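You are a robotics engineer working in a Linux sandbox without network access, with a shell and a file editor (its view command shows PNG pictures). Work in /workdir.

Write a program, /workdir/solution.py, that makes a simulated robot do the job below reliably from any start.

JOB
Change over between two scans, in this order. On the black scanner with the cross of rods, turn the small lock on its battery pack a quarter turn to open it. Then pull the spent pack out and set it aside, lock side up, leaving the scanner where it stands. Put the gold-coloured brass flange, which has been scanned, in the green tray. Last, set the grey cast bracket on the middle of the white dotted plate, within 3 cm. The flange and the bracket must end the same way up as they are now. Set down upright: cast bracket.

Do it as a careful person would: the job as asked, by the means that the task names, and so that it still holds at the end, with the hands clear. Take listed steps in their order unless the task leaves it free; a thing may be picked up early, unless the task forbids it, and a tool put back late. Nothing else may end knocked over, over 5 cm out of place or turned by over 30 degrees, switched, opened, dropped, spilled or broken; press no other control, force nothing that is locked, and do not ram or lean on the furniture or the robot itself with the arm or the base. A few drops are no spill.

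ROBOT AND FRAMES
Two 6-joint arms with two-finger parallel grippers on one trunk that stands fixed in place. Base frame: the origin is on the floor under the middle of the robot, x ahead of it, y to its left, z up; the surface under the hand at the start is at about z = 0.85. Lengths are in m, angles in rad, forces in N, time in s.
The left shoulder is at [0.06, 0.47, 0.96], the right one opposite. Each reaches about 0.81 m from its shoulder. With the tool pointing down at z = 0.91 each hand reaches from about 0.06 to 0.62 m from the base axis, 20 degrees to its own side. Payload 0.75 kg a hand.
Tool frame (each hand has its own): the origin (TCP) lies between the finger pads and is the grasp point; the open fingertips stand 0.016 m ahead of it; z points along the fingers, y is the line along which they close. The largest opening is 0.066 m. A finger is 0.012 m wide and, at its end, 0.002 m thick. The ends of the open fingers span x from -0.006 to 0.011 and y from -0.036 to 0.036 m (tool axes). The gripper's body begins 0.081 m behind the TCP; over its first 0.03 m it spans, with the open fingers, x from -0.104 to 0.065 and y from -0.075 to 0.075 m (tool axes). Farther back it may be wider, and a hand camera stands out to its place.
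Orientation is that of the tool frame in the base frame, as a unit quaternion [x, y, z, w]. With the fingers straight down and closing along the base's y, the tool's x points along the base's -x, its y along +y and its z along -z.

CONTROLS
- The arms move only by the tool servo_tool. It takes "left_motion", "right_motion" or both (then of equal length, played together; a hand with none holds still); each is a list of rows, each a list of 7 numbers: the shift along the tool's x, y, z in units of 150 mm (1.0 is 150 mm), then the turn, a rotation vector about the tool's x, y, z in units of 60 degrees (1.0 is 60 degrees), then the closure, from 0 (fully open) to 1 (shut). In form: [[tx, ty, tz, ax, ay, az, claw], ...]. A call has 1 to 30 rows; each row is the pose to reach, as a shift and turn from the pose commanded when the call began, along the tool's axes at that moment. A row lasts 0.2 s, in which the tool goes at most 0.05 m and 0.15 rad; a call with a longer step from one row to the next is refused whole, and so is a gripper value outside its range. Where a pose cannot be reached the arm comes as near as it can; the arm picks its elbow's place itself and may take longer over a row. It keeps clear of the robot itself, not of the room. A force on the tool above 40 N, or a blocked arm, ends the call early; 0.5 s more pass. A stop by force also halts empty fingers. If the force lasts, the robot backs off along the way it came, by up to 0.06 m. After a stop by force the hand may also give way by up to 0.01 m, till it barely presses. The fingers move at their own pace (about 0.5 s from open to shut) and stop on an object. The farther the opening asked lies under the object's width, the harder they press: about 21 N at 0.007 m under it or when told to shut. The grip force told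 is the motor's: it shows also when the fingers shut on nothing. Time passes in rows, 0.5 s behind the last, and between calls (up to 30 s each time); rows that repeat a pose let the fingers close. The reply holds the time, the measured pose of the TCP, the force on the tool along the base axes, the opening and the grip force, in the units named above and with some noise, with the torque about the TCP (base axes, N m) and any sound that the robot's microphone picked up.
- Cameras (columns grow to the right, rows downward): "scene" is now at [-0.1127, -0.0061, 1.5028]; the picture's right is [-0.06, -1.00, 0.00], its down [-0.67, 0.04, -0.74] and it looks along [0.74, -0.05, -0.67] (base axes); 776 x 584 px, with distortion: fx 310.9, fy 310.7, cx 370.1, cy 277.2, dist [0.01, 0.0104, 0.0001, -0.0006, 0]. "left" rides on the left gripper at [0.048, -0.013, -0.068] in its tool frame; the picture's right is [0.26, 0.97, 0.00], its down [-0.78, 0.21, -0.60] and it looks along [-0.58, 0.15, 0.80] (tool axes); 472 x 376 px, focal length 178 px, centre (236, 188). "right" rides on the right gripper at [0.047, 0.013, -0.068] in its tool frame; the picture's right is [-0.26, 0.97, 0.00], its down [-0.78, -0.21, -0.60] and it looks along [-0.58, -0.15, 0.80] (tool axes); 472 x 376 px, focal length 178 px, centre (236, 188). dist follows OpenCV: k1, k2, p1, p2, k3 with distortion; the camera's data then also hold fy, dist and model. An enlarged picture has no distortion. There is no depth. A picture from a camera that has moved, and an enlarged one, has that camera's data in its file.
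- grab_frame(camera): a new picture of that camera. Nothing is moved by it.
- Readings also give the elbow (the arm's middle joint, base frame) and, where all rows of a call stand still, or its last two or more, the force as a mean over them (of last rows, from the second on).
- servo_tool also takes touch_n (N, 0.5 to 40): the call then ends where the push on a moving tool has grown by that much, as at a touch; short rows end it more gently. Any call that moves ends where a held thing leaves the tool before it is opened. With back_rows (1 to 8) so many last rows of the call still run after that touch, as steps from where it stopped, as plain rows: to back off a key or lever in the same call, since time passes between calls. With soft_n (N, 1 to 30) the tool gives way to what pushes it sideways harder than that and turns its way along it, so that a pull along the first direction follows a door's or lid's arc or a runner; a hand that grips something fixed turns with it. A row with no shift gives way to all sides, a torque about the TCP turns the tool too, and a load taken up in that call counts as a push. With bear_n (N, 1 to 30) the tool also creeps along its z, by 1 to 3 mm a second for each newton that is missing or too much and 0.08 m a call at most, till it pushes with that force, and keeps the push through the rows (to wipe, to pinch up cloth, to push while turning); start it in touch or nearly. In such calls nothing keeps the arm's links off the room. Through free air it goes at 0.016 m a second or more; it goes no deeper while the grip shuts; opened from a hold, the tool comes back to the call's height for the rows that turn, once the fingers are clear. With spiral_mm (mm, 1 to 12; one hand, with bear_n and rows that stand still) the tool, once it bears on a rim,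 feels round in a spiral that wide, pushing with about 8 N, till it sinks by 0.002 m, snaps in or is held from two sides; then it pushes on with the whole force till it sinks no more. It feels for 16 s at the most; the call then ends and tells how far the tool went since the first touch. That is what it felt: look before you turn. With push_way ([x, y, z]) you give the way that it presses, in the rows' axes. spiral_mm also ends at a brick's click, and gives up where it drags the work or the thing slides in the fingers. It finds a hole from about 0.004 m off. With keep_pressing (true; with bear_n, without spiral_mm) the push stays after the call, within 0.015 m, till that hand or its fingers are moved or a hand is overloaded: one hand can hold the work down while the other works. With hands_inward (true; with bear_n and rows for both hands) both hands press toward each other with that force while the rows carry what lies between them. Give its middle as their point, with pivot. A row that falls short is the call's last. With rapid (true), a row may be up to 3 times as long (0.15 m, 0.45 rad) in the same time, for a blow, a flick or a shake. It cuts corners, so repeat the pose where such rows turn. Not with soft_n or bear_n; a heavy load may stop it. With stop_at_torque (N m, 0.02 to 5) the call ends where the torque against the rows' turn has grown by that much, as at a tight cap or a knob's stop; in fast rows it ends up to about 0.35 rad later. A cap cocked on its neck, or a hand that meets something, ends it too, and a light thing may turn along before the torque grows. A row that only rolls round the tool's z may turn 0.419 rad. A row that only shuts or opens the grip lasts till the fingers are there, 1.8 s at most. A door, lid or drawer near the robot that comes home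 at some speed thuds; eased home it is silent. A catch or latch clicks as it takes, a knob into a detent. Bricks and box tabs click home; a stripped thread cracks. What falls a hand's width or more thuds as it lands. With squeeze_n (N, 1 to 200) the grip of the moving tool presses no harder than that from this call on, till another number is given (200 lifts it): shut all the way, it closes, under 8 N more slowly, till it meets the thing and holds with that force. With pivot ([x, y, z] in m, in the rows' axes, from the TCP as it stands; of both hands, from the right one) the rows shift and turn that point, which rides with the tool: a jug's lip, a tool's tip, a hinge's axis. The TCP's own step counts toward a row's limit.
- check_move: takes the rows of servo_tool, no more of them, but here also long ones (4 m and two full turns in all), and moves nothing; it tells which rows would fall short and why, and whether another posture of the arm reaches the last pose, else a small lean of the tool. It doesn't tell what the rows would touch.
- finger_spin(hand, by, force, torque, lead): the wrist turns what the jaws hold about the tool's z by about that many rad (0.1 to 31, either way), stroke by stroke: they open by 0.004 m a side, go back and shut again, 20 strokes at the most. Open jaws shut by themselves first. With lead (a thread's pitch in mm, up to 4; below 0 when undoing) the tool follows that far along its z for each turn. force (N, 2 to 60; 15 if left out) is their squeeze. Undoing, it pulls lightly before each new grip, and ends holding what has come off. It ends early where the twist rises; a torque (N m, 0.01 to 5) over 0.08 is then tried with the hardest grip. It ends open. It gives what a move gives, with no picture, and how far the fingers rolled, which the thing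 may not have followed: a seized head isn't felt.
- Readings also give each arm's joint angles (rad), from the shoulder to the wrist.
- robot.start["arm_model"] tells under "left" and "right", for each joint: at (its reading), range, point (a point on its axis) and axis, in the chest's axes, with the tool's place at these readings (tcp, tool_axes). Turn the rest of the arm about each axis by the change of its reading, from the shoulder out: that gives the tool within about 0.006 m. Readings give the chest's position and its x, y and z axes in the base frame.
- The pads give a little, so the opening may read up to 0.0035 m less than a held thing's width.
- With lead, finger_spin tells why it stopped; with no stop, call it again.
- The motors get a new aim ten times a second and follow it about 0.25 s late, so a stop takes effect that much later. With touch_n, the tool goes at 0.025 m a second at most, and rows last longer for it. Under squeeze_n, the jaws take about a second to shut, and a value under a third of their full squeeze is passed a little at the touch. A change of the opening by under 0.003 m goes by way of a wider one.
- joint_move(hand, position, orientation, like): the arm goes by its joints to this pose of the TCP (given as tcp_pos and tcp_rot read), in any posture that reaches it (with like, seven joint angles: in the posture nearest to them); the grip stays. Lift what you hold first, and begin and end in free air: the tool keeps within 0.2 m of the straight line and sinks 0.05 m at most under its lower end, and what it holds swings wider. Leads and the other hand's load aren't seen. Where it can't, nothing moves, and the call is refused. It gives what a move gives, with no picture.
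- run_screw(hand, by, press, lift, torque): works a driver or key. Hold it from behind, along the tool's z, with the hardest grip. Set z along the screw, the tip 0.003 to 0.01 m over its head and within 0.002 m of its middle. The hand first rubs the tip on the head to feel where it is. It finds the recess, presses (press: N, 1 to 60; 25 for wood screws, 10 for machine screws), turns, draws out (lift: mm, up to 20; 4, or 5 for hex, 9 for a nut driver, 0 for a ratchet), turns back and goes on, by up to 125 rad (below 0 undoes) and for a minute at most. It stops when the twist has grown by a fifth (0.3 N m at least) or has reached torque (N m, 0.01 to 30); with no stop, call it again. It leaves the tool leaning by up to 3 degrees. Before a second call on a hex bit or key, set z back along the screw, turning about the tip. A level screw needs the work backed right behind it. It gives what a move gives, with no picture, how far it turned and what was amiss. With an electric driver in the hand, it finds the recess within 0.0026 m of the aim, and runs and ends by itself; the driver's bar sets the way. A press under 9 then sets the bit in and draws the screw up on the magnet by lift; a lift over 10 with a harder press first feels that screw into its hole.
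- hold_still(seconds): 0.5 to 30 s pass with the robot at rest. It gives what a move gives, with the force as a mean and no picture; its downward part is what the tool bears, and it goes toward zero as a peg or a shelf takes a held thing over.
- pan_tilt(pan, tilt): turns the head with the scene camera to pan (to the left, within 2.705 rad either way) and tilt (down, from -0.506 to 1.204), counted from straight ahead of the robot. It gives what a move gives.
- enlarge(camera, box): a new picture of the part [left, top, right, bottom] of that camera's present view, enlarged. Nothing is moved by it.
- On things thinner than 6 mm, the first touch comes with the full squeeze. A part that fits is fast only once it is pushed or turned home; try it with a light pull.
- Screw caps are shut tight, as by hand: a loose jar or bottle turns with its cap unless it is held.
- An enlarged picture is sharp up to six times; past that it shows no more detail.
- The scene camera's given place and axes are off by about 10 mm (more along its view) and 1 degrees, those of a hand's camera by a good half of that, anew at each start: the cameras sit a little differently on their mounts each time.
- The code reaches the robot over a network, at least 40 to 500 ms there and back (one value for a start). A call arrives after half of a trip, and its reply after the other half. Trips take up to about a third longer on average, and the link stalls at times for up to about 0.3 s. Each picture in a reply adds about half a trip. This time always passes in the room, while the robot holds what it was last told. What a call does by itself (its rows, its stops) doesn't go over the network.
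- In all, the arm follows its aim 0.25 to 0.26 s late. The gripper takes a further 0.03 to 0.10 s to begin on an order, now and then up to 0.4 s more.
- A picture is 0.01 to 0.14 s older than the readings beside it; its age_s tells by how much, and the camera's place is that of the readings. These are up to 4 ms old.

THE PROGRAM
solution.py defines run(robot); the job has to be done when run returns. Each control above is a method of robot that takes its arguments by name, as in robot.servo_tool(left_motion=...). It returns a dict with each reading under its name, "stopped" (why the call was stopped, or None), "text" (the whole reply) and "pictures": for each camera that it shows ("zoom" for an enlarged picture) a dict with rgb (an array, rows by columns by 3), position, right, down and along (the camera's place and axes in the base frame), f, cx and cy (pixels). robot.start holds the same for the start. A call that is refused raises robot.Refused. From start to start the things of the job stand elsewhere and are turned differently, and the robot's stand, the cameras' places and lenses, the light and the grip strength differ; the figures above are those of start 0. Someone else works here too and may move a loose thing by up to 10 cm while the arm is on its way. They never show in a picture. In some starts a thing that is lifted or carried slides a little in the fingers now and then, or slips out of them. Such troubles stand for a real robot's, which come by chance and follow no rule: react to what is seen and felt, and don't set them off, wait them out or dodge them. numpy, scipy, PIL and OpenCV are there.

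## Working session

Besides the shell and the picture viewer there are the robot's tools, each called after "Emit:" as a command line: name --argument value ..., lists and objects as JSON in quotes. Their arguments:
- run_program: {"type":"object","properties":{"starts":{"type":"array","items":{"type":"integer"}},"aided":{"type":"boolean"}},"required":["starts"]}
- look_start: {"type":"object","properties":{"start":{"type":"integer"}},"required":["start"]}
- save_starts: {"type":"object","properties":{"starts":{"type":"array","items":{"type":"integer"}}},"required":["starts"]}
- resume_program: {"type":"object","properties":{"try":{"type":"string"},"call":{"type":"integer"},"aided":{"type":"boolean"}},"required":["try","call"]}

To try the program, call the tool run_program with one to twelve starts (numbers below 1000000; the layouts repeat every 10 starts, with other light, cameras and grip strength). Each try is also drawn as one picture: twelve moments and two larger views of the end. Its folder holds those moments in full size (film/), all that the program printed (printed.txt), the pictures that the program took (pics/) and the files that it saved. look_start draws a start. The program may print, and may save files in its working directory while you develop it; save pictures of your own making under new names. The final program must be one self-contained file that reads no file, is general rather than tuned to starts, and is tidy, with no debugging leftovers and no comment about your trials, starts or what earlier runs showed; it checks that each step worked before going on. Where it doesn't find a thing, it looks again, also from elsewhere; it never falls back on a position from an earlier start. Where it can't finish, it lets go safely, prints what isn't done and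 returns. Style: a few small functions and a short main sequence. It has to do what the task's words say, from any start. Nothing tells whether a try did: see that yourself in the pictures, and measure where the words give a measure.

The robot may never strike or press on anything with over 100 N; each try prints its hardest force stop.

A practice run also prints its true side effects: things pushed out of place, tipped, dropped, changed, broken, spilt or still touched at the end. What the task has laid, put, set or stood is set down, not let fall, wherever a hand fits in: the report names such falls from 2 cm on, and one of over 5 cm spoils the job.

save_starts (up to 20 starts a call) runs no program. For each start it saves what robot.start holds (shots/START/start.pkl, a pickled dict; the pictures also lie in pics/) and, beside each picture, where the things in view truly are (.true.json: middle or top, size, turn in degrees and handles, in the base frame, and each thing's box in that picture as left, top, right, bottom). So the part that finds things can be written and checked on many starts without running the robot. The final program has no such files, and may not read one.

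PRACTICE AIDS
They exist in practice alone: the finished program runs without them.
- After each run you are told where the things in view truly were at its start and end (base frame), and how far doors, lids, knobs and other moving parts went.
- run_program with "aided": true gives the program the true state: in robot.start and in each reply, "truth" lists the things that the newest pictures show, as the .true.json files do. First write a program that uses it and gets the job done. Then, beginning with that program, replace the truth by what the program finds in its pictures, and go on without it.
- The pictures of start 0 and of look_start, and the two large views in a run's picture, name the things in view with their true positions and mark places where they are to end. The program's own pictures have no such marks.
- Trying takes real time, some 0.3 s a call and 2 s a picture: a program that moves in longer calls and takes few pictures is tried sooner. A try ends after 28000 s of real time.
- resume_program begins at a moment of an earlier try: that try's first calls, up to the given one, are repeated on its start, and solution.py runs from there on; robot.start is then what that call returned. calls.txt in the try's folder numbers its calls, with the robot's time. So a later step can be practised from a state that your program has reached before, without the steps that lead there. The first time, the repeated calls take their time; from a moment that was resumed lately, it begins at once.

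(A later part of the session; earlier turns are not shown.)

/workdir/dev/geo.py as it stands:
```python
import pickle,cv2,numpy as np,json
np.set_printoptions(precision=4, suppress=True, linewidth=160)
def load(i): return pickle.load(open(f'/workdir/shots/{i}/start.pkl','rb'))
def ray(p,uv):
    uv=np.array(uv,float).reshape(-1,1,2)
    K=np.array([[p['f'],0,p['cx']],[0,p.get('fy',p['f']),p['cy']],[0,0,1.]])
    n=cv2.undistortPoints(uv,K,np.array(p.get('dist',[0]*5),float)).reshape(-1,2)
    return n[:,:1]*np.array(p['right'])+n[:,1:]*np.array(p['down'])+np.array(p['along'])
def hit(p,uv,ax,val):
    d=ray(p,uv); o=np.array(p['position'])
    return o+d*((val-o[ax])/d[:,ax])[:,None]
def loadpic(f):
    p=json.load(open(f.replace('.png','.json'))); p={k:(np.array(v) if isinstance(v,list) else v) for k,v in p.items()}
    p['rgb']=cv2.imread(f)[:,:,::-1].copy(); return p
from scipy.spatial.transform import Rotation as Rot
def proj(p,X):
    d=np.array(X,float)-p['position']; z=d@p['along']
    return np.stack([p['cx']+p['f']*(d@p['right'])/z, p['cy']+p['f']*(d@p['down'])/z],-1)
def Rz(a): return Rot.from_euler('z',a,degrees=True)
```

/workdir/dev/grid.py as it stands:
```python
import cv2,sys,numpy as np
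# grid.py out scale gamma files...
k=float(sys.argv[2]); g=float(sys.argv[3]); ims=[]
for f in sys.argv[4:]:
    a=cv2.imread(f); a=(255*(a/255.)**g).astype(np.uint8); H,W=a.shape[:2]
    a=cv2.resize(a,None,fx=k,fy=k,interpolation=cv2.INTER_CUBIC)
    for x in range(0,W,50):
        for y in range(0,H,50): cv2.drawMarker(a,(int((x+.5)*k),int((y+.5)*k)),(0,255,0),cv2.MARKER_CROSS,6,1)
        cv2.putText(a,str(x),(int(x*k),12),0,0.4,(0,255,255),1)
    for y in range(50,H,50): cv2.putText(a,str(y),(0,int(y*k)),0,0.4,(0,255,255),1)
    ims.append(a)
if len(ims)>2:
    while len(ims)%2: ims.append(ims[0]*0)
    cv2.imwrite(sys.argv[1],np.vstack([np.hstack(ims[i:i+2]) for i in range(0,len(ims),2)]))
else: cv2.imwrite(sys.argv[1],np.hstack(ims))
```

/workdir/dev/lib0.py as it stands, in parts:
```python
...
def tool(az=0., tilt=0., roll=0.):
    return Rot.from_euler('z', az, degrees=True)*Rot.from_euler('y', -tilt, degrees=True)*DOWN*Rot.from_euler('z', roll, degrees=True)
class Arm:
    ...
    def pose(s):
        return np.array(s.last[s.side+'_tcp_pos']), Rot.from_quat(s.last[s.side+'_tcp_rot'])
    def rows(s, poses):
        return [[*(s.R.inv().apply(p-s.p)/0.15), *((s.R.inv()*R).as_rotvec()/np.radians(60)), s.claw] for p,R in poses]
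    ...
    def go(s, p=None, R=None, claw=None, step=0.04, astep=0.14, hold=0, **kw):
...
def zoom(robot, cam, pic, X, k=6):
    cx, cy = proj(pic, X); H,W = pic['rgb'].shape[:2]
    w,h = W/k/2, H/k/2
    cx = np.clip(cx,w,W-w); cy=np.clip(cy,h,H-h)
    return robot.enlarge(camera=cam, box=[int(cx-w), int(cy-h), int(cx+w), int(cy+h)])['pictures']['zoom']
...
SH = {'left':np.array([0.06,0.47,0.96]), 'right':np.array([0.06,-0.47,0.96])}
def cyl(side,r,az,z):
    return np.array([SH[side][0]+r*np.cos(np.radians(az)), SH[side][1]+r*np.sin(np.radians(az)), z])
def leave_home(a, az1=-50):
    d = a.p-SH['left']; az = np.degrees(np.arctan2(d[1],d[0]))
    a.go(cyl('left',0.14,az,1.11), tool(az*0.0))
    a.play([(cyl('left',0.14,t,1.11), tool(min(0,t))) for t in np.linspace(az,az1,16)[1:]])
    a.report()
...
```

```bash
cd /workdir && cat >> dev/lib0.py << 'EOF'
U,F,HAND=0.306,0.300,0.200
C90=Rot.from_euler('y',90,degrees=True)
def ik(side,pos,rot):
    w=pos-rot.apply([0,0,HAND])-SH[side]; d=min(np.linalg.norm(w),U+F-1e-5)
    az=np.arctan2(w[1],w[0]); bend=np.pi-np.arccos((U*U+F*F-d*d)/(2*U*F))
    lift=np.arctan2(w[2],np.hypot(w[0],w[1]))+np.arccos((U*U+d*d-F*F)/(2*U*d))
    fore=Rot.from_euler('ZY',[az,bend-lift])
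    return np.r_[az,-lift,bend,(fore.inv()*rot*C90.inv()).as_euler('XYX')]
def fk(side,q):
    up=Rot.from_euler('ZY',q[:2]); fore=up*Rot.from_euler('y',q[2]); rot=fore*Rot.from_euler('XYX',q[3:])*C90
    return SH[side]+up.apply([U,0,0])+fore.apply([F,0,0])+rot.apply([0,0,HAND]),rot
EOF
cat > dev/t4.py << 'EOF'
def run(robot):
    a = Arm(robot,'left'); a.report=lambda *k:None
    leave_home(a)
    for p,R in ((cyl('left',0.62,-35,1.08),tool(-30,35)),(cyl('left',0.35,-45,1.0),tool(-30,10))):
        a.go(p,R,hold=1)
        q0=ik('left',p,R); print('q0',q0, a.last['left_joint angles'])
        for k,amp in enumerate((1,-1,1,-1,-0.7,-0.55,-0.4,-0.6)):
            q=q0+amp*0.05*np.array([1,-1,1,1,1,1])
            a.go(*fk('left',q),hold=1,step=0.02); l1=(q-ik('left',*a.pose()))*1000
            if k in(2,3):
                a.last=robot.hold_still(seconds=3); print(amp,l1.round(1),((q-ik('left',*a.pose()))*1000).round(1))
            else: print(amp,l1.round(1))
    for r in (0.69,0.695,0.70,0.705):
        p,R=cyl('left',r,-35,1.0),tool(-35,35)
        w=p-R.apply([0,0,0.2])-SH['left']
        print(round(np.linalg.norm(w),4),robot.check_move(left_motion=np.array(a.rows([(p,R)])).tolist())['text'][:120])
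EOF
cat dev/lib0.py dev/t4.py > solution.py
```

```text
(no output)
```

Emit:
run_program --starts '[4,9]'

```text
start 4: the program ran to its end; ended at 47 s after 28 calls; force stops 0; side effects: none; picture: runs/008_start4/film.png
truly, at the start (base frame, m): scanner battery lock middle [0.589, 0.229, 0.992], turned to 0.0 degrees (shut 0.0, open 90.0); laser scanner middle [0.611, 0.196, 0.939], turned 33.0 degrees; brass flange middle [0.54, -0.19, 0.886], turned 0.0 degrees; pass tray top [0.366, -0.058, 0.854], turned -97.0 degrees; cast bracket middle [0.356, -0.239, 0.882], turned -91.0 degrees; calibration plate middle [0.54, -0.19, 0.858], turned 0.0 degrees; parts tray middle [0.366, -0.058, 0.872], turned -97.0 degrees; upright monitor middle [0.538, 0.564, 1.185], turned -4.0 degrees
truly, at the end (base frame, m): scanner battery lock middle [0.589, 0.229, 0.992], turned to 0.0 degrees (shut 0.0, open 90.0); laser scanner middle [0.611, 0.196, 0.939], turned 33.0 degrees; brass flange middle [0.54, -0.19, 0.886], turned 0.0 degrees; pass tray top [0.366, -0.058, 0.854], turned -97.0 degrees; cast bracket middle [0.356, -0.239, 0.882], turned -91.0 degrees; calibration plate middle [0.54, -0.19, 0.858], turned 0.0 degrees; battery pack middle [0.583, 0.238, 0.971], turned 33.0 degrees; parts tray middle [0.366, -0.058, 0.872], turned -97.0 degrees; upright monitor middle [0.538, 0.564, 1.185], turned -4.0 degrees
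truly, parts that move: scanner battery lock turns from 0 (shut) to 90 (open) degrees: 0 at the start, 0 to 0 on the way, 0 at the end
q0 [-0.6306 -0.8023  0.5879  0.0664  1.1778 -0.1132] [0.632, 0.574, 0.0, 0.808, -0.075, 1.169, 0.108]
1 [  6.1 -49.9   1.1  -7.3  -1.1   2.6]
-1 [  0.8  -0.3 -22.  -15.6  -3.8  -5.4]
1 [  5.6 -45.6 -15.4  -8.1  11.1   5.8] [  5.3 -44.7 -15.4 -10.4   9.1   8. ]
-1 [  0.1  -8.1  -8.1 -16.1 -12.5  -6.3] [  1.  -10.5  -3.4 -15.6 -12.3  -5.5]
-0.7 [  5.8 -27.1  -2.5 -10.3   0.7   4.5]
-0.55 [  6.2 -32.6 -11.5 -16.7  -0.6   3.8]
-0.4 [  5.4 -40.2  -4.4 -11.1  -0.2  -0.4]
-0.6 [  3.1 -32.1 -16.3 -20.9   0.5   1.2]
q0 [-0.8138 -1.491   1.7198  0.0539  1.1751 -0.3068] [0.813, -0.079, 0.0, 1.918, -0.07, 1.168, 0.312]
1 [  3.9 -32.   -0.5  -9.8   1.5   7.4]
-1 [  2.5  -1.6 -17.8 -18.6  -4.    5.3]
1 [  7.  -32.3  -4.2  -9.1   3.3  10.6] [  7.4 -30.9  -5.7 -11.    2.4  11.5]
-1 [  2.6   0.7 -21.3 -21.9  -2.4   8.4] [  2.2  -2.5 -16.7 -15.1  -1.9   5.7]
-0.7 [  3.9 -18.9   0.2  -7.4   1.6   9.8]
-0.55 [  7.9 -24.9  -5.5 -15.2   7.9   9.4]
-0.4 [  9.1 -32.2  -5.7 -16.1   7.6  11.5]
-0.6 [  1.3 -21.5 -13.5 -18.1  -2.6   2.8]
0.6103 every row is in reach
0.615 left hand would fall short: row 1 (row 1: the arm is stretched; short by 0.011 m and 0.017 rad; no clear posture reaches
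0.6198 left hand would fall short: row 1 (row 1: the arm is stretched; short by 0.02 m and 0.017 rad; no clear posture reaches 
0.6245 left hand would fall short: row 1 (row 1: the arm is stretched; short by 0.026 m and 0.035 rad; no clear posture reaches

start 9: the program ran to its end; ended at 46 s after 28 calls; force stops 0; side effects: none; picture: runs/008_start9/film.png
truly, at the start (base frame, m): scanner battery lock middle [0.622, 0.292, 0.992], turned to 0.0 degrees (shut 0.0, open 90.0); laser scanner middle [0.661, 0.284, 0.939], turned 79.0 degrees; brass flange middle [0.54, -0.09, 0.886], turned 0.0 degrees; pass tray top [0.414, 0.144, 0.854], turned 41.0 degrees; cast bracket middle [0.425, -0.195, 0.882], turned -2.0 degrees; calibration plate middle [0.54, -0.09, 0.858], turned 0.0 degrees; upright monitor middle [0.54, 0.661, 1.185], turned 0.0 degrees; parts tray middle [0.414, 0.144, 0.872], turned 41.0 degrees
truly, at the end (base frame, m): scanner battery lock middle [0.622, 0.292, 0.992], turned to 0.0 degrees (shut 0.0, open 90.0); laser scanner middle [0.661, 0.284, 0.939], turned 79.0 degrees; brass flange middle [0.54, -0.09, 0.886], turned 0.0 degrees; pass tray top [0.414, 0.144, 0.854], turned 41.0 degrees; cast bracket middle [0.425, -0.195, 0.882], turned -2.0 degrees; calibration plate middle [0.54, -0.09, 0.858], turned 0.0 degrees; parts tray middle [0.414, 0.144, 0.872], turned 41.0 degrees; battery pack middle [0.611, 0.294, 0.971], turned 79.0 degrees
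truly, parts that move: scanner battery lock turns from 0 (shut) to 90 (open) degrees: 0 at the start, 0 to 0 on the way, 0 at the end
q0 [-0.6306 -0.8023  0.5879  0.0664  1.1778 -0.1132] [0.634, 0.583, 0.0, 0.784, -0.075, 1.183, 0.108]
1 [  5.9 -54.5   9.7 -12.6  -4.5   6.4]
-1 [ -0.8 -10.3  -2.9 -14.9 -16.6  -0.8]
1 [  4.6 -52.2   5.3  -7.    3.2   3.2] [  4.1 -49.4   2.2  -6.1   1.8   2.6]
-1 [ -2.  -12.9   1.8 -10.  -19.9  -6.7] [ -1.5 -11.7  -0.2  -8.1 -13.6  -6.8]
-0.7 [  4.2 -28.8   9.8 -12.2  -1.6   1.8]
-0.55 [  4.1 -34.2   6.   -7.6  -2.5  -0.4]
-0.4 [  4.2 -43.8   7.1  -8.3  -4.6   1.7]
-0.6 [  0.5 -30.7 -10.6 -17.5  -3.5   2.4]
q0 [-0.8138 -1.491   1.7198  0.0539  1.1751 -0.3068] [0.813, -0.082, 0.0, 1.915, -0.068, 1.171, 0.316]
1 [  3.2 -28.9   1.4  -9.9   0.9   8.4]
-1 [ -0.   -2.3 -11.6 -16.9 -11.    4. ]
1 [  8.8 -30.5   0.8 -11.5   4.2  12.8] [  7.1 -29.4  -1.5 -10.4   3.9  12.8]
-1 [  0.9  -6.3 -11.8 -18.2  -5.3   3.5] [  1.9  -6.   -8.9 -19.2  -4.1   4.8]
-0.7 [  3.9 -21.5   5.7  -8.8  -2.4   6.2]
-0.55 [  4.1 -28.8   2.3 -13.2   5.3  10.6]
-0.4 [  4.3 -35.   -1.4 -12.3   8.3  13.6]
-0.6 [ -1.1 -24.8 -10.9 -17.   -3.6   6.4]
0.6103 left hand would fall short: row 1 (row 1: the arm is stretched; short by 0.006 m and 0.0 rad; no clear posture reaches t
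0.615 left hand would fall short: row 1 (row 1: the arm is stretched; short by 0.013 m and 0.017 rad; no clear posture reaches
0.6198 left hand would fall short: row 1 (row 1: the arm is stretched; short by 0.021 m and 0.017 rad; no clear posture reaches
0.6245 left hand would fall short: row 1 (row 1: the arm is stretched; short by 0.028 m and 0.035 rad; no clear posture reaches
```

```bash
cd /workdir && cat > dev/t5.py << 'EOF'
def run(robot):
    a = Arm(robot,'left'); a.report=lambda *k:None
    b = Arm(robot,'right'); b.report=lambda *k:None
    leave_home(a); out=[]
    for h,az in ((a,-50),(b,10)):
        h.go(cyl(h.side,0.33,az,1.2),tool(az,75),hold=1)
        for claw in (0,0.6):
            h.go(claw=claw,hold=4)
            r=robot.grab_frame(camera=h.side); pic=r['pictures'][h.side]; p,R=h.pose()
            z=zoom(robot,h.side,pic,p+R.apply([0,0,0.01]),2.2)
            out.append(dict(side=h.side,p=p,R=R.as_quat(),gap=h.last[h.side+'_finger_gap'],wide=pic,zoom=z))
    pickle.dump(out,open('data.pkl','wb')); print(r.keys())
EOF
cat dev/lib0.py dev/t5.py > solution.py
```

```text
(no output)
```

Emit:
run_program --starts '[31,33,36,39]'

```text
start 31: the program ran to its end; ended at 23 s after 16 calls; force stops 0; side effects: none; picture: runs/009_start31/film.png
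truly, at the start (base frame, m): scanner battery lock middle [0.604, 0.372, 0.992], turned to 0.0 degrees (shut 0.0, open 90.0); laser scanner middle [0.6, 0.332, 0.939], turned -6.0 degrees; brass flange middle [0.54, -0.09, 0.886], turned 0.0 degrees; pass tray top [0.383, 0.128, 0.854], turned 9.0 degrees; cast bracket middle [0.33, -0.141, 0.882], turned -63.0 degrees; calibration plate middle [0.54, -0.09, 0.858], turned 0.0 degrees; upright monitor middle [0.54, 0.661, 1.185], turned 0.0 degrees; parts tray middle [0.383, 0.128, 0.872], turned 9.0 degrees
truly, at the end (base frame, m): scanner battery lock middle [0.604, 0.372, 0.992], turned to 0.0 degrees (shut 0.0, open 90.0); laser scanner middle [0.6, 0.332, 0.939], turned -6.0 degrees; brass flange middle [0.54, -0.09, 0.886], turned 0.0 degrees; pass tray top [0.383, 0.128, 0.854], turned 9.0 degrees; cast bracket middle [0.33, -0.141, 0.882], turned -63.0 degrees; calibration plate middle [0.54, -0.09, 0.858], turned 0.0 degrees; parts tray middle [0.383, 0.128, 0.872], turned 9.0 degrees; scan button middle [0.622, -0.6, 0.904], slid to -0.0 (shut 0.0, open 0.003); battery pack middle [0.605, 0.383, 0.971], turned -6.0 degrees; clear button middle [0.622, -0.645, 0.904], slid to -0.0 (shut 0.0, open 0.003)
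truly, parts that move: scanner battery lock turns from 0 (shut) to 90 (open) degrees: 0 at the start, 0 to 0 on the way, 0 at the end; scan button slides from 0 (shut) to 3 (open) mm: -0 at the start, -0 to -0 on the way, -0 at the end; clear button slides from 0 (shut) to 3 (open) mm: -0 at the start, -0 to -0 on the way, -0 at the end
dict_keys(['stopped', 'text', 'taken', 'pictures'])

start 33: the simulator could not run this start; take another

start 36: the program ran to its end; ended at 21 s after 16 calls; force stops 0; side effects: none; picture: runs/009_start36/film.png
truly, at the start (base frame, m): scanner battery lock middle [0.669, 0.354, 0.992], turned to 0.0 degrees (shut 0.0, open 90.0); laser scanner middle [0.709, 0.354, 0.939], turned 90.0 degrees; brass flange middle [0.59, -0.14, 0.886], turned 0.0 degrees; pass tray top [0.622, 0.075, 0.854], turned 143.0 degrees; cast bracket middle [0.448, -0.246, 0.882], turned 148.0 degrees; calibration plate middle [0.59, -0.14, 0.858], turned 0.0 degrees; upright monitor middle [0.59, 0.611, 1.185], turned 0.0 degrees
truly, at the end (base frame, m): scanner battery lock middle [0.669, 0.354, 0.992], turned to 0.0 degrees (shut 0.0, open 90.0); laser scanner middle [0.709, 0.354, 0.939], turned 90.0 degrees; brass flange middle [0.59, -0.14, 0.886], turned 0.0 degrees; pass tray top [0.622, 0.075, 0.854], turned 143.0 degrees; cast bracket middle [0.448, -0.246, 0.882], turned 148.0 degrees; calibration plate middle [0.59, -0.14, 0.858], turned 0.0 degrees
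truly, parts that move: scanner battery lock turns from 0 (shut) to 90 (open) degrees: 0 at the start, 0 to 0 on the way, 0 at the end
dict_keys(['stopped', 'text', 'taken', 'pictures'])

start 39: the program ran to its end; ended at 20 s after 16 calls; force stops 0; side effects: none; picture: runs/009_start39/film.png
truly, at the start (base frame, m): scanner battery lock middle [0.622, 0.292, 0.992], turned to 0.0 degrees (shut 0.0, open 90.0); laser scanner middle [0.661, 0.284, 0.939], turned 79.0 degrees; brass flange middle [0.54, -0.09, 0.886], turned 0.0 degrees; pass tray top [0.414, 0.144, 0.854], turned 41.0 degrees; cast bracket middle [0.425, -0.195, 0.882], turned -2.0 degrees; calibration plate middle [0.54, -0.09, 0.858], turned 0.0 degrees; upright monitor middle [0.54, 0.661, 1.185], turned 0.0 degrees; parts tray middle [0.414, 0.144, 0.872], turned 41.0 degrees
truly, at the end (base frame, m): scanner battery lock middle [0.622, 0.292, 0.992], turned to 0.0 degrees (shut 0.0, open 90.0); laser scanner middle [0.661, 0.284, 0.939], turned 79.0 degrees; brass flange middle [0.54, -0.09, 0.886], turned 0.0 degrees; pass tray top [0.414, 0.144, 0.854], turned 41.0 degrees; cast bracket middle [0.425, -0.195, 0.882], turned -2.0 degrees; calibration plate middle [0.54, -0.09, 0.858], turned 0.0 degrees; parts tray middle [0.414, 0.144, 0.872], turned 41.0 degrees; scan button middle [0.622, -0.6, 0.904], slid to -0.0 (shut 0.0, open 0.003); battery pack middle [0.611, 0.294, 0.971], turned 79.0 degrees; clear button middle [0.622, -0.645, 0.904], slid to -0.0 (shut 0.0, open 0.003); mode dial middle [0.672, -0.62, 0.911], turned to -55.0 degrees (shut -55.0, open 55.0)
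truly, parts that move: scanner battery lock turns from 0 (shut) to 90 (open) degrees: 0 at the start, 0 to 0 on the way, 0 at the end; scan button slides from 0 (shut) to 3 (open) mm: -0 at the start, -0 to -0 on the way, -0 at the end; clear button slides from 0 (shut) to 3 (open) mm: -0 at the start, -0 to -0 on the way, -0 at the end; mode dial turns from -55 (shut) to 55 (open) degrees: -55 at the start, -55 to -55 on the way, -55 at the end
dict_keys(['stopped', 'text', 'taken', 'pictures'])
```

```bash
cd /workdir/dev && cat > v2.py << 'EOF'
from geo import *
d=pickle.load(open('../runs/009_start31/data.pkl','rb'))
for n,(i,k) in enumerate(((0,'wide'),(0,'zoom'),(1,'wide'),(1,'zoom'))):
    p=d[i][k]; a=p['rgb'][:,:,::-1].copy(); R=Rot.from_quat(d[i]['R']); g=d[i]['gap']
    for s in (-1,1):
        for X in ([-0.006,s*g/2,0.016],[0.011,s*g/2,0.016],[0,s*g/2,0.016],[0,s*g/2,0]):
            u=proj(p,d[i]['p']+R.apply(X)); cv2.circle(a,tuple(int(round(x)) for x in u),1,(0,0,255),-1)
    cv2.imwrite(f'/tmp/f{n}.png',a); print(g,p['f'],p['cx'],p['cy'],R.inv().apply(p['position']-d[i]['p']))
EOF
python3 v2.py; python3 grid.py ../pics/m.png 1.6 0.6 /tmp/f0.png /tmp/f1.png /tmp/f2.png /tmp/f3.png
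```

```text
0.066 178.3 236.0 188.0 [ 0.0473 -0.0125 -0.0675]
0.066 391.5 237.1 218.7 [ 0.0474 -0.0125 -0.0674]
0.026 178.3 236.0 188.0 [ 0.0478 -0.0123 -0.0677]
0.026 392.1 238.2 217.7 [ 0.0479 -0.0123 -0.0676]
```

View /workdir/pics/m.png

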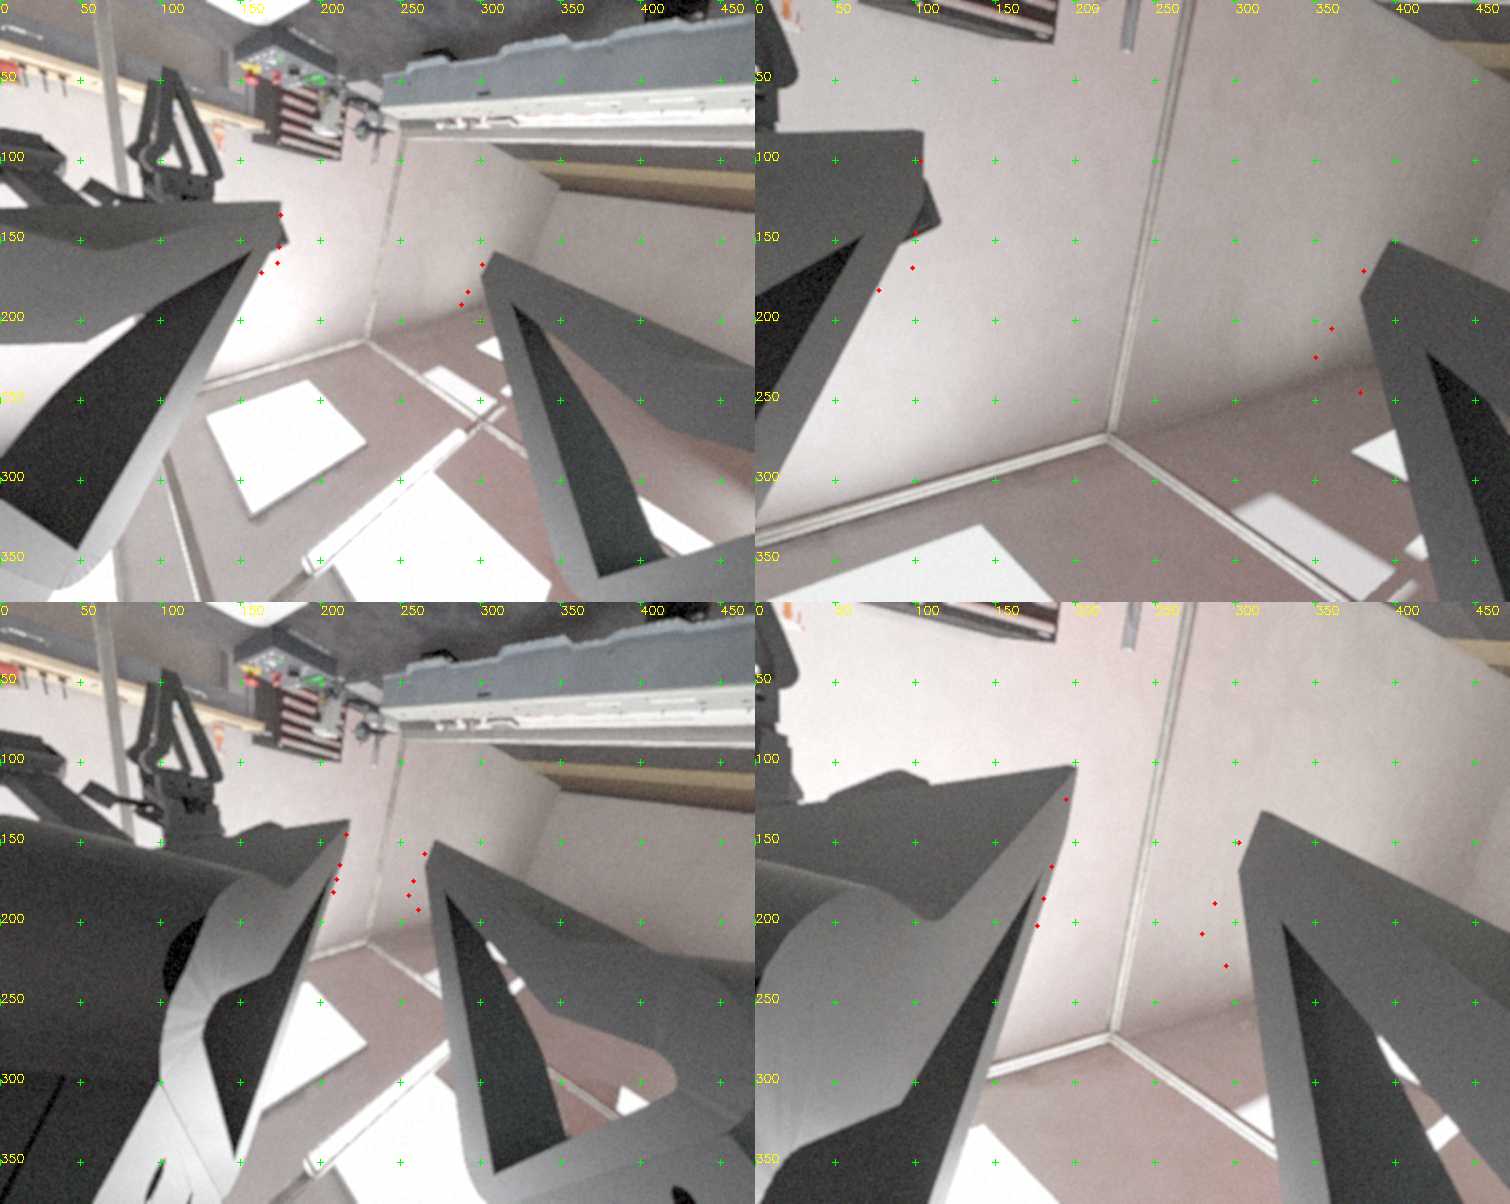

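```bash
cd /workdir/dev && ls . ../runs && cat > v3.py << 'EOF'
from geo import *
ims=[]
for s in (31,36,39):
    d=pickle.load(open(f'../runs/009_start{s}/data.pkl','rb'))
    ims.append(np.hstack([cv2.resize((255*(x['wide']['rgb'][:,:,::-1]/255.)**0.6).astype(np.uint8),None,fx=.8,fy=.8,interpolation=cv2.INTER_AREA) for x in d]))
cv2.imwrite('../pics/m.png',np.vstack(ims))
EOF
python3 v3.py
```

```text
.:
ba1.pkl
ba1.py
ba2.py
geo.py
grid.py
lib0.py
mont.py
t1.py
t2.py
t3.py
t4.py
t5.py
v1.py
v2.py

../runs:
002_start1
003_start0
003_start2
004_start0
004_start1
005_start2
006_start3
007_start21
007_start22
007_start23
007_start25
007_start26
007_start27
007_start28
007_start29
008_start4
008_start9
009_start31
009_start36
009_start39
```

View /workdir/pics/m.png

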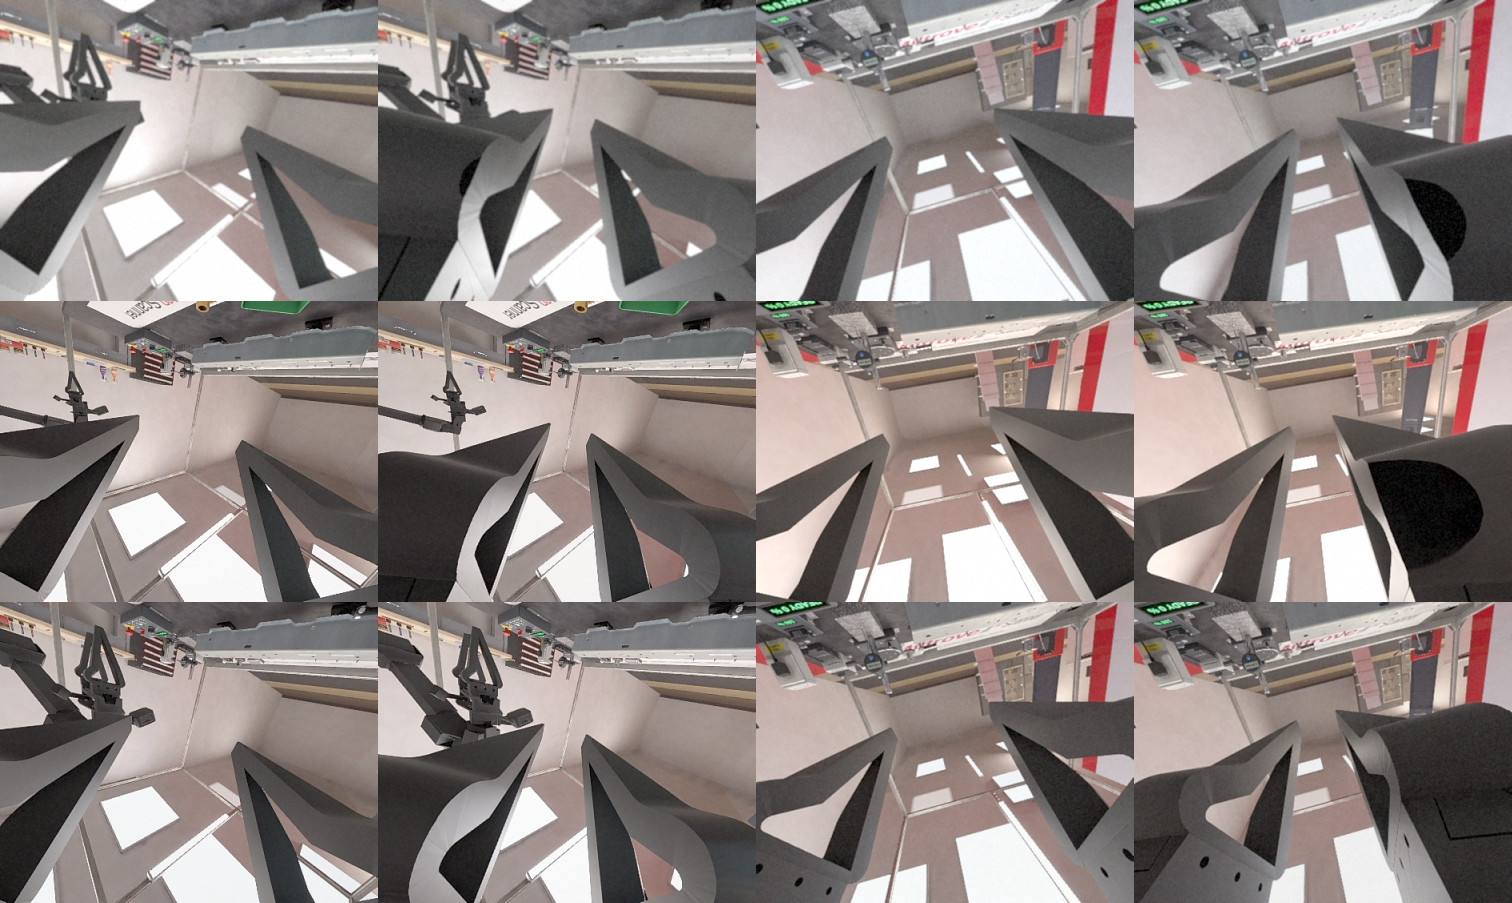

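```bash
mkdir -p /workdir/src && cd /workdir/src && cat > a_head.py << 'EOF'
"""Change-over between two scans: unlock and remove the scanner's battery pack,
put the brass flange in the green tray, set the cast bracket on the dotted plate.

Things are found by fitting edge models to pictures: roughly with the head camera,
then exactly with a hand camera that is first calibrated on its own fingers.
"""
import itertools
from collections import namedtuple

import cv2
import numpy as np
from scipy import ndimage
from scipy.spatial import ConvexHull
from scipy.spatial.transform import Rotation as Rot

MM, DEG = 0.001, np.pi / 180
UP = np.array([0.0, 0.0, 1.0])
BENCH = 0.85


class Failed(Exception):
    """A step that cannot be finished."""


class Pose(namedtuple("Pose", "pos rot")):
    """A place and an orientation."""

    def at(self, points):
        return self.pos + self.rot.apply(points)

    def local(self, points):
        return self.rot.inv().apply(points - self.pos)

    def shifted(self, by):
        return Pose(self.pos + by, self.rot)

    @property
    def yaw(self):
        x = self.rot.apply([1, 0, 0])
        return np.arctan2(x[1], x[0])


def turn(angle):
    return Rot.from_rotvec(angle * UP)


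def wrap(angle):
    return (angle + np.pi) % (2 * np.pi) - np.pi


def length(vector):
    return np.linalg.norm(vector, axis=-1)

EOF
cat > b_shape.py << 'EOF'

# ---------------------------------------------------------------- edge models (in mm)

class Shape:
    """Points along the edges of convex solids and of flat marks (bright on their left)."""

    def __init__(self, solids=(), marks=(), spacing=3.0):
        edges, self.hulls = [], []
        for corners in solids:
            hull = ConvexHull(corners)
            self.hulls.append(hull.equations * [1, 1, 1, MM])
            for face, others in enumerate(hull.neighbors):
                for k, other in enumerate(others):
                    n1, n2 = hull.equations[[face, other], :3]
                    if other > face and n1 @ n2 < 0.9999:
                        edges.append((*hull.points[np.delete(hull.simplices[face], k)], n1, n2, False))
        for line, normal in marks:
            line = np.array(line, float)
            edges += [(a, b, normal, normal, True) for a, b in zip(line, line[1:])]
        samples = []
        for a, b, *rest in edges:
            count = max(1, int(length(b - a) / spacing + 0.37))
            samples += [((a + (b - a) * (k + 0.5) / count) * MM, (b - a) / length(b - a), *rest) for k in range(count)]
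        self.points, self.ways, self.n1, self.n2, self.marked = map(np.array, zip(*samples))

    def seen_from(self, eye):
        """Indices of the points that show as an edge from this place (own frame)."""
        sight = eye - self.points
        sight /= length(sight)[:, None]
        f1, f2 = (self.n1 * sight).sum(1), (self.n2 * sight).sum(1)
        crease = (self.n1 * self.n2).sum(1) < 0.8
        seen = np.where(self.marked, f1 > 0.25, (f1 * f2 < 0) | (crease & (f1 > 0)))
        start = self.points + 2 * MM * sight
        for planes in self.hulls:
            rate = sight @ planes[:, :3].T + 1e-12
            reach = -(start @ planes[:, :3].T + planes[:, 3] + 0.2 * MM) / rate
            seen &= np.where(rate < 0, reach, 0).max(1).clip(0) > np.where(rate > 0, reach, 9).min(1)
        return np.flatnonzero(seen)


def box(xs, ys, zs):
    return np.array(list(itertools.product(xs, ys, zs)), float)


def ring(centre, radius, normal=UP, count=12):
    """A closed polygon, anticlockwise about the normal."""
    u = np.cross(normal, [0.6, 0.48, 0.64])
    angles = np.linspace(0, 2 * np.pi, count + 1)[:, None]
    return centre + radius * (np.cos(angles) * u + np.sin(angles) * np.cross(normal, u)) / length(u)


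def disc(start, end, radius, count=24):
    axis = np.subtract(end, start) / length(np.subtract(end, start))
    return np.vstack([ring(centre, radius, axis, count)[1:] for centre in (start, end)])


def hole(centre, radius, count=8):
    return ring(centre, radius, UP, count)[::-1], UP

EOF
cat > d_vision.py << 'EOF'

# ---------------------------------------------------------------- pictures

class View:
    """A picture without distortion, with its camera's place."""

    def __init__(self, picture, mount=None):
        self.rgb, self.f = picture["rgb"], picture["f"]
        self.centre = np.array([picture["cx"], picture["cy"]]) - 0.5
        self.size = np.array(self.rgb.shape[1::-1])
        axes = np.array([picture["right"], picture["down"], picture["along"]])
        self.camera = Pose(np.array(picture["position"]), Rot.from_matrix(axes.T))
        if mount:
            self.camera = Pose(self.camera.at(mount.pos), self.camera.rot * mount.rot)
        self.grey = np.sqrt(self.rgb.mean(2, dtype=np.float32) / 255)
        self.slope = [ndimage.gaussian_filter(self.grey, 1.0, order=order) for order in ((0, 1), (1, 0))]

    def project(self, points):
        local = (points - self.camera.pos) @ self.camera.rot.as_matrix()
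        return local[..., :2] / local[..., 2:].clip(1e-3) * self.f + self.centre

    def on_level(self, pixels, z):
        """Where the lines of sight through these pixels meet a level plane."""
        flat = (np.reshape(pixels, (-1, 2)) - self.centre) / self.f
        rays = self.camera.rot.apply(np.c_[flat, np.ones(len(flat))])
        return self.camera.pos + rays * (z - self.camera.pos[2]) / np.minimum(rays[:, 2:], -1e-6)

    def inside(self, pixels):
        return ((pixels > 2) & (pixels < self.size - 3)).all(-1)

    def outline(self, shape, pose):
        """The shape's visible edge points, their pixels and the unit vectors across the edges."""
        index = shape.seen_from(pose.local(self.camera.pos))
        pixels = self.project(pose.at(shape.points[index]))
        way = self.project(pose.at(shape.points[index] + 1e-4 * shape.ways[index])) - pixels
        return index, pixels, way[:, ::-1] * [1, -1] / (length(way)[:, None] + 1e-9)

    def edge_maps(self, slack):
        """For 16 directions, signed and unsigned: how well an edge shows within slack pixels."""
        gx, gy = self.slope
        size = np.hypot(gx, gy) + 1e-6
        kernel = np.ones((2 * slack + 1,) * 2, np.uint8)
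        maps = [cv2.dilate(size / (size + 0.008) * ((gx * np.cos(a) + gy * np.sin(a)) / size).clip(0) ** 8, kernel)
                for a in np.arange(16, dtype=np.float32) * np.pi / 8]
        return np.array(maps + [np.maximum(maps[k], maps[k - 8]) for k in range(16)])

    def nearest_edges(self, pixels, across, marked, reach):
        """How far across each model edge the picture's edge lies, and how clear it is (0 to 1)."""
        steps = np.arange(-reach - 1, reach + 1.01, 0.5)
        where = (pixels[:, None] + steps[:, None] * across[:, None]).T[::-1]
        gx, gy = (ndimage.map_coordinates(g, where, order=1).T for g in self.slope)
        rise = gx * across[:, :1] + gy * across[:, 1:]
        rise = np.where(marked[:, None], rise, abs(rise))
        rise *= rise ** 2 / (gx ** 2 + gy ** 2 + 1e-12)
        left, mid, right = rise[:, :-4], rise[:, 2:-2], rise[:, 4:]
        clear = np.where((mid >= rise[:, 1:-3]) & (mid >= rise[:, 3:-1]), mid.clip(0), 0)
        clear /= clear + np.where(marked, 0.02, 0.008)[:, None]
        best = np.arange(len(pixels)), (clear * np.exp(-0.5 * (steps[2:-2] / reach) ** 2)).argmax(1)
        between = (right - left) / (2 * (2 * mid - left - right).clip(1e-6))
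        return steps[2:-2][best[1]] + between[best].clip(-0.5, 0.5), clear[best]


def search(shape, view, spots, yaws, slack, anchor=(0, 0, 0), keep=4):
    """The likeliest upright poses that put the shape's anchor point on one of the spots."""
    maps, found = view.edge_maps(slack), []
    tiles = np.unique(np.floor(spots[:, :2] / (0.15 * length(spots[0] - view.camera.pos))), axis=0, return_inverse=True)[1].ravel()
    for tile, yaw in itertools.product(range(tiles.max() + 1), yaws):
        rot = turn(yaw)
        places = spots[tiles == tile] - rot.apply(anchor)
        index, _, across = view.outline(shape, Pose(places.mean(0), rot))
        if len(index):
            layer = np.round(np.arctan2(across[:, 1], across[:, 0]) * 8 / np.pi).astype(int) % 16 + 16 * ~shape.marked[index]
            pixels = view.project(places[:, None] + rot.apply(shape.points[index]))
            u, v = np.round(pixels).clip(0, view.size - 1).astype(int).transpose(2, 0, 1)
            scores = (maps[layer, v, u] * view.inside(pixels)).mean(1)
            found.append((scores.max(), Pose(places[scores.argmax()], rot)))
    best = []
    for _, pose in sorted(found, key=lambda item: -item[0]):
        if all(length(pose.pos - p.pos) > 0.008 or abs(wrap(pose.yaw - p.yaw)) > 0.3 for p in best):
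            best.append(pose)
        if len(best) == keep:
            break
    return best


def refine(shape, views, guess, doubt, reaches=(5, 4, 3, 2, 2, 2)):
    """Fits the pose to the edges; doubt is the guess's spread (x, y, z, then turns). Gives (match, pose)."""
    def moved(x):
        return Pose(guess.pos + x[:3] * doubt[:3], Rot.from_rotvec(x[3:] * doubt[3:]) * guess.rot)

    doubt, x, match = np.array(doubt), np.zeros(6), 0.0
    for reach in reaches:
        poses, rows = [moved(x + step) for step in np.vstack([np.zeros(6), 0.01 * np.eye(6)])], []
        for view in views:
            index, pixels, across = view.outline(shape, poses[0])
            use = view.inside(pixels)
            if use.any():
                index, pixels, across = index[use], pixels[use], across[use]
                rates = [((view.project(p.at(shape.points[index])) - pixels) * across).sum(1) / 0.01 for p in poses[1:]]
                rows.append(np.column_stack([*rates, *view.nearest_edges(pixels, across, shape.marked[index], reach)]))
        if sum(map(len, rows)) < 8:
            return 0.0, guess
        rates, off, clear = np.split(np.vstack(rows), [6, 7], axis=1)
        step = np.zeros((6, 1))
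        for scale in (reach, reach / 2, reach / 3):
            weighted = rates * clear ** 2 / (1 + ((off - rates @ step) / scale) ** 2)
            step = np.linalg.solve(weighted.T @ rates + 2 * np.eye(6), weighted.T @ off - 2 * x[:, None])
        x += step.ravel()
        match = np.mean(clear * np.exp(-0.5 * ((off - rates @ step) / 1.2) ** 2))
    return match, moved(x)

EOF
cd ../dev && cat > calib.py << 'EOF'
import sys,pickle,glob,json
exec(''.join(open('/workdir/src/'+f).read() for f in ('a_head.py','b_shape.py','d_vision.py')))
np.set_printoptions(precision=4, suppress=True, linewidth=160)
def loadpic(f):
    p=json.load(open(f.replace('.png','.json'))); p['rgb']=cv2.imread(f)[:,:,::-1].copy(); return p
def draw(view,items,k=1.0,crop=None,gamma=0.7):
    a=(255*(view.rgb[:,:,::-1]/255.)**gamma).astype(np.uint8); o=np.zeros(2)
    if crop is not None:
        c,h=crop; o=np.clip(np.round(c-h),0,view.size-2*h).astype(int); a=a[o[1]:o[1]+2*h,o[0]:o[0]+2*h]
    a=cv2.resize(a,None,fx=k,fy=k,interpolation=cv2.INTER_CUBIC if k>=1 else cv2.INTER_AREA)
    for (sh,pose),col in zip(items,itertools.cycle([(0,0,255),(0,255,0),(255,0,255),(255,255,0),(0,255,255)])):
        i,px,ac=view.outline(sh,pose)
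        for u in px:
            u=(u-o+0.5)*k-0.5
            if abs(u).max()<1e4: cv2.circle(a,(int(u[0]*16),int(u[1]*16)),12,col,-1,cv2.LINE_AA,4)
    return a
def sheet(ims,cols,out='/workdir/pics/m.png'):
    H=max(a.shape[0] for a in ims);W=max(a.shape[1] for a in ims)
    ims=[cv2.copyMakeBorder(a,0,H-a.shape[0],0,W-a.shape[1],0) for a in ims]
    while len(ims)%cols: ims.append(ims[0]*0)
    cv2.imwrite(out,np.vstack([np.hstack(ims[i:i+cols]) for i in range(0,len(ims),cols)]))
def joint(make,q0,qs,groups,doubt,reaches=(4,3,3,2,2,2),x0=None):
    """groups: (list of (view,arg), pose0). make(q,arg)->Shape"""
    q0=np.array(q0,float); qs=np.array(qs,float); n=len(q0); G=len(groups); doubt=np.array(doubt); x=np.zeros(n+6*G)
    if x0 is not None: x[n:]=np.ravel(x0)
    def mv(p,e): return Pose(p.pos+e[:3]*doubt[:3],Rot.from_rotvec(e[3:]*doubt[3:])*p.rot)
    for reach in reaches:
        J=[];O=[];C=[]; q=q0+x[:n]*qs; cache={}
        for g,(vs,p0) in enumerate(groups):
            e=x[n+6*g:n+6*g+6]; P=mv(p0,e)
            for v,arg in vs:
                if arg not in cache:
                    sh=make(q,arg); D=[]
                    from scipy.spatial import cKDTree
                    for k in range(n):
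                        s2=make(q+1e-3*np.eye(n)[k],arg); j=cKDTree(s2.points).query(sh.points)[1]; d=(s2.points[j]-sh.points); d[length(d)>2e-5]=0; D.append(d/1e-3*qs[k])
                    cache[arg]=sh,D
                sh,D=cache[arg]
                i,px,ac=v.outline(sh,P); u=v.inside(px); i,px,ac=i[u],px[u],ac[u]
                if not len(i): continue
                o,c=v.nearest_edges(px,ac,sh.marked[i],reach); j=np.zeros((len(i),len(x)))
                for k in range(n): j[:,k]=((v.project(P.at(sh.points[i]+1e-3*D[k][i]))-px)*ac).sum(1)/1e-3
                for k in range(6): j[:,n+6*g+k]=((v.project(mv(p0,e+0.01*np.eye(6)[k]).at(sh.points[i]))-px)*ac).sum(1)/0.01
                J.append(j);O.append(o);C.append(c)
        J=np.vstack(J);O=np.concatenate(O);C=np.concatenate(C); s=np.zeros(len(x))
        for sc in (reach,reach/2,reach/3):
            w=C**2/(1+((O-J@s)/sc)**2); s=np.linalg.solve((J.T*w)@J+2*np.eye(len(x)),(J.T*w)@O-2*x)
        x+=s
    print('match',np.mean(C*np.exp(-0.5*((O-J@s)/1.2)**2)),'med',np.median(abs(O-J@s)))
    E=x[n:].reshape(-1,6)
    return q0+x[:n]*qs,[mv(p0,e) for (_,p0),e in zip(groups,E)],E
EOF
cat > fing.py << 'EOF'
from calib import *
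from scipy.optimize import least_squares
# manual picks, start 31 left: displayed coords /1.6 ; (pic index, kind, finger sign, feature, u, v)
d=pickle.load(open('../runs/009_start31/data.pkl','rb'))
pk=[(0,'zoom',-1,'T1',922-755,130),(0,'zoom',1,'T1',1391-755,240),(0,'zoom',1,'T2',1360-755,297),(0,'zoom',1,'W0',1426-755,352),(0,'zoom',-1,'W0',864-755,235),
(1,'zoom',-1,'T1',1076-755,765-602),(1,'zoom',1,'T1',1262-755,811-602),(1,'zoom',1,'T2',1239-755,870-602),(1,'zoom',-1,'T2',1065-755,828-602),(1,'zoom',1,'W0',1283-755,922-602),
(0,'wide',1,'W1',598,577),(0,'wide',-1,'W1',78,548),(1,'wide',1,'W1',496,1174-602),(1,'wide',-1,'W1',236,1160-602)]
names=['T1','T2','W0','W1']
def res(x):
    F=dict(zip(names,x[:8].reshape(4,2))); r=[x[8:11]/5,x[11:14]/0.6,[(F['T1'][1]-16)*5,(F['T2'][1]-16)*5,(F['T1'][0]+F['T2'][0]-4)/1]]
    for i,k,s,n,u,v in pk:
        D=d[i]; V=VV[i,k]; P=Pose(D['p'],Rot.from_quat(D['R'])); P=Pose(P.at(x[8:11]*MM),P.rot*Rot.from_rotvec(x[11:14]*DEG))
        r.append(V.project(P.at([F[n][0]*MM,s*D['gap']/2,F[n][1]*MM]))-np.array([u,v])/1.6+0.5)
    return np.concatenate(r)
VV={(i,k):View(d[i][k]) for i in (0,1) for k in ('wide','zoom')}
s=least_squares(res,np.r_[6,16,-2,16,0,0,-15,-45,np.zeros(6)]); print(s.x.round(1),s.fun.round(1))
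EOF
python3 fing.py
```

```text
[  6.8  16.   -2.6  16.    2.4  -5.3  -7.8 -57.   10.    0.2  -1.9  -1.    0.1  -1.1] [  2.    0.   -0.4  -1.6   0.1  -1.9  -0.    0.    0.2  -0.3  -2.1   0.5   0.4   1.3  -0.9   2.5   1.6  -1.7  -3.2  -1.1   1.   -2.3   0.2  -1.9  -0.4  -1.7
   0.8  -7.9   0.5   8.7   6.5  -0.8  -3.6 -14.9   1.7  19.   -0.7]
```

```bash
cd /workdir/dev && sed -i 's/F=dict(zip(names,x\[:8\].reshape(4,2))); r=\[/F=dict(zip(names,x[:8].reshape(4,2))); Y=dict(zip(names,[x[14],x[14],x[15],x[16]])); r=[x[14:17]\/3,/; s/s\*D\[.gap.\]\/2,F/s*(D["gap"]\/2+Y[n]*MM),F/; s/np.zeros(6)\]/np.zeros(9)]/' fing.py && python3 fing.py
```

```text
[  7.   16.   -2.8  16.    0.4  -2.4 -18.5 -56.5   9.2   1.4  -0.1   0.6   0.1  -0.8   0.6   2.3   7.4] [ 0.2  0.8  2.5  1.8  0.3 -0.   1.   0.1 -1.3 -0.2  0.2  0.2  1.8 -1.1  0.  -0.3  0.5 -1.7  0.2 -0.2  0.  -1.1 -0.2  1.3  0.6  0.6  0.3 -0.  -1.2  1.6 -0.7
  1.4  1.1 -0.4 -0.4  1.5 -2.  -1.1 -0.2 -0.6]
```

```bash
cd /workdir && python3 - << 'EOF'
s=open('src/d_vision.py').read()
s=s.replace('''def search(shape, view, spots, yaws, slack, anchor=(0, 0, 0), keep=4):
    """The likeliest upright poses that put the shape's anchor point on one of the spots."""''','''def search(shape, view, spots, rots, slack, anchor=(0, 0, 0), keep=4):
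    """The likeliest poses that put the shape's anchor point on one of the spots."""''')
s=s.replace('''    for tile, yaw in itertools.product(range(tiles.max() + 1), yaws):
        rot = turn(yaw)
''','''    for tile, rot in itertools.product(range(tiles.max() + 1), rots):
''')
s=s.replace("abs(wrap(pose.yaw - p.yaw)) > 0.3","(pose.rot * p.rot.inv()).magnitude() > 0.3")
open('src/d_vision.py','w').write(s)
EOF
cd dev && cat > fing2.py << 'EOF'
from calib import *
from scipy.optimize import least_squares
d=pickle.load(open('../runs/009_start31/data.pkl','rb'))
off=np.array([9.2,1.4,-0.1]); rv=np.array([0.6,0.1,-0.8])
def PP(D):
    P=Pose(D['p'],Rot.from_quat(D['R'])); return Pose(P.at(off*MM),P.rot*Rot.from_rotvec(rv*DEG))
def line(T,picks,x0):
    def res(x):
        r=[]
        for i,k,s,u,v in picks:
            D=d[i];V=View(D[k]); a,b=[V.project(PP(D).at([X[0]*MM,s*(D['gap']/2+X[1]*MM),X[2]*MM])) for X in (T,(x[0],x[1],-20))]
            w=(b-a)/length(b-a); e=np.array([u,v])/1.6-0.5-a; r.append(e[0]*w[1]-e[1]*w[0])
        return r
    s=least_squares(res,x0); print(s.x.round(1),s.fun.round(1))
line((-2.8,0.6,16),[(0,'wide',1,530,460),(0,'wide',-1,165,460),(1,'wide',1,452,1060-602),(1,'wide',-1,283,1060-602)],[-12,4])
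line((7,2,16),[(0,'wide',1,755,366),(0,'wide',-1,0,208),(1,'wide',1,660,945-602),(1,'zoom',1,755,936-602),(1,'zoom',-1,930-755,785-602)],[15,15])
EOF
python3 fing2.py
```

```text
[-14.2   3. ] [-0.7  0.8  1.8  0.1]
[14.5 16.3] [-0.4  4.   4.7  0.1 -0.6]
```

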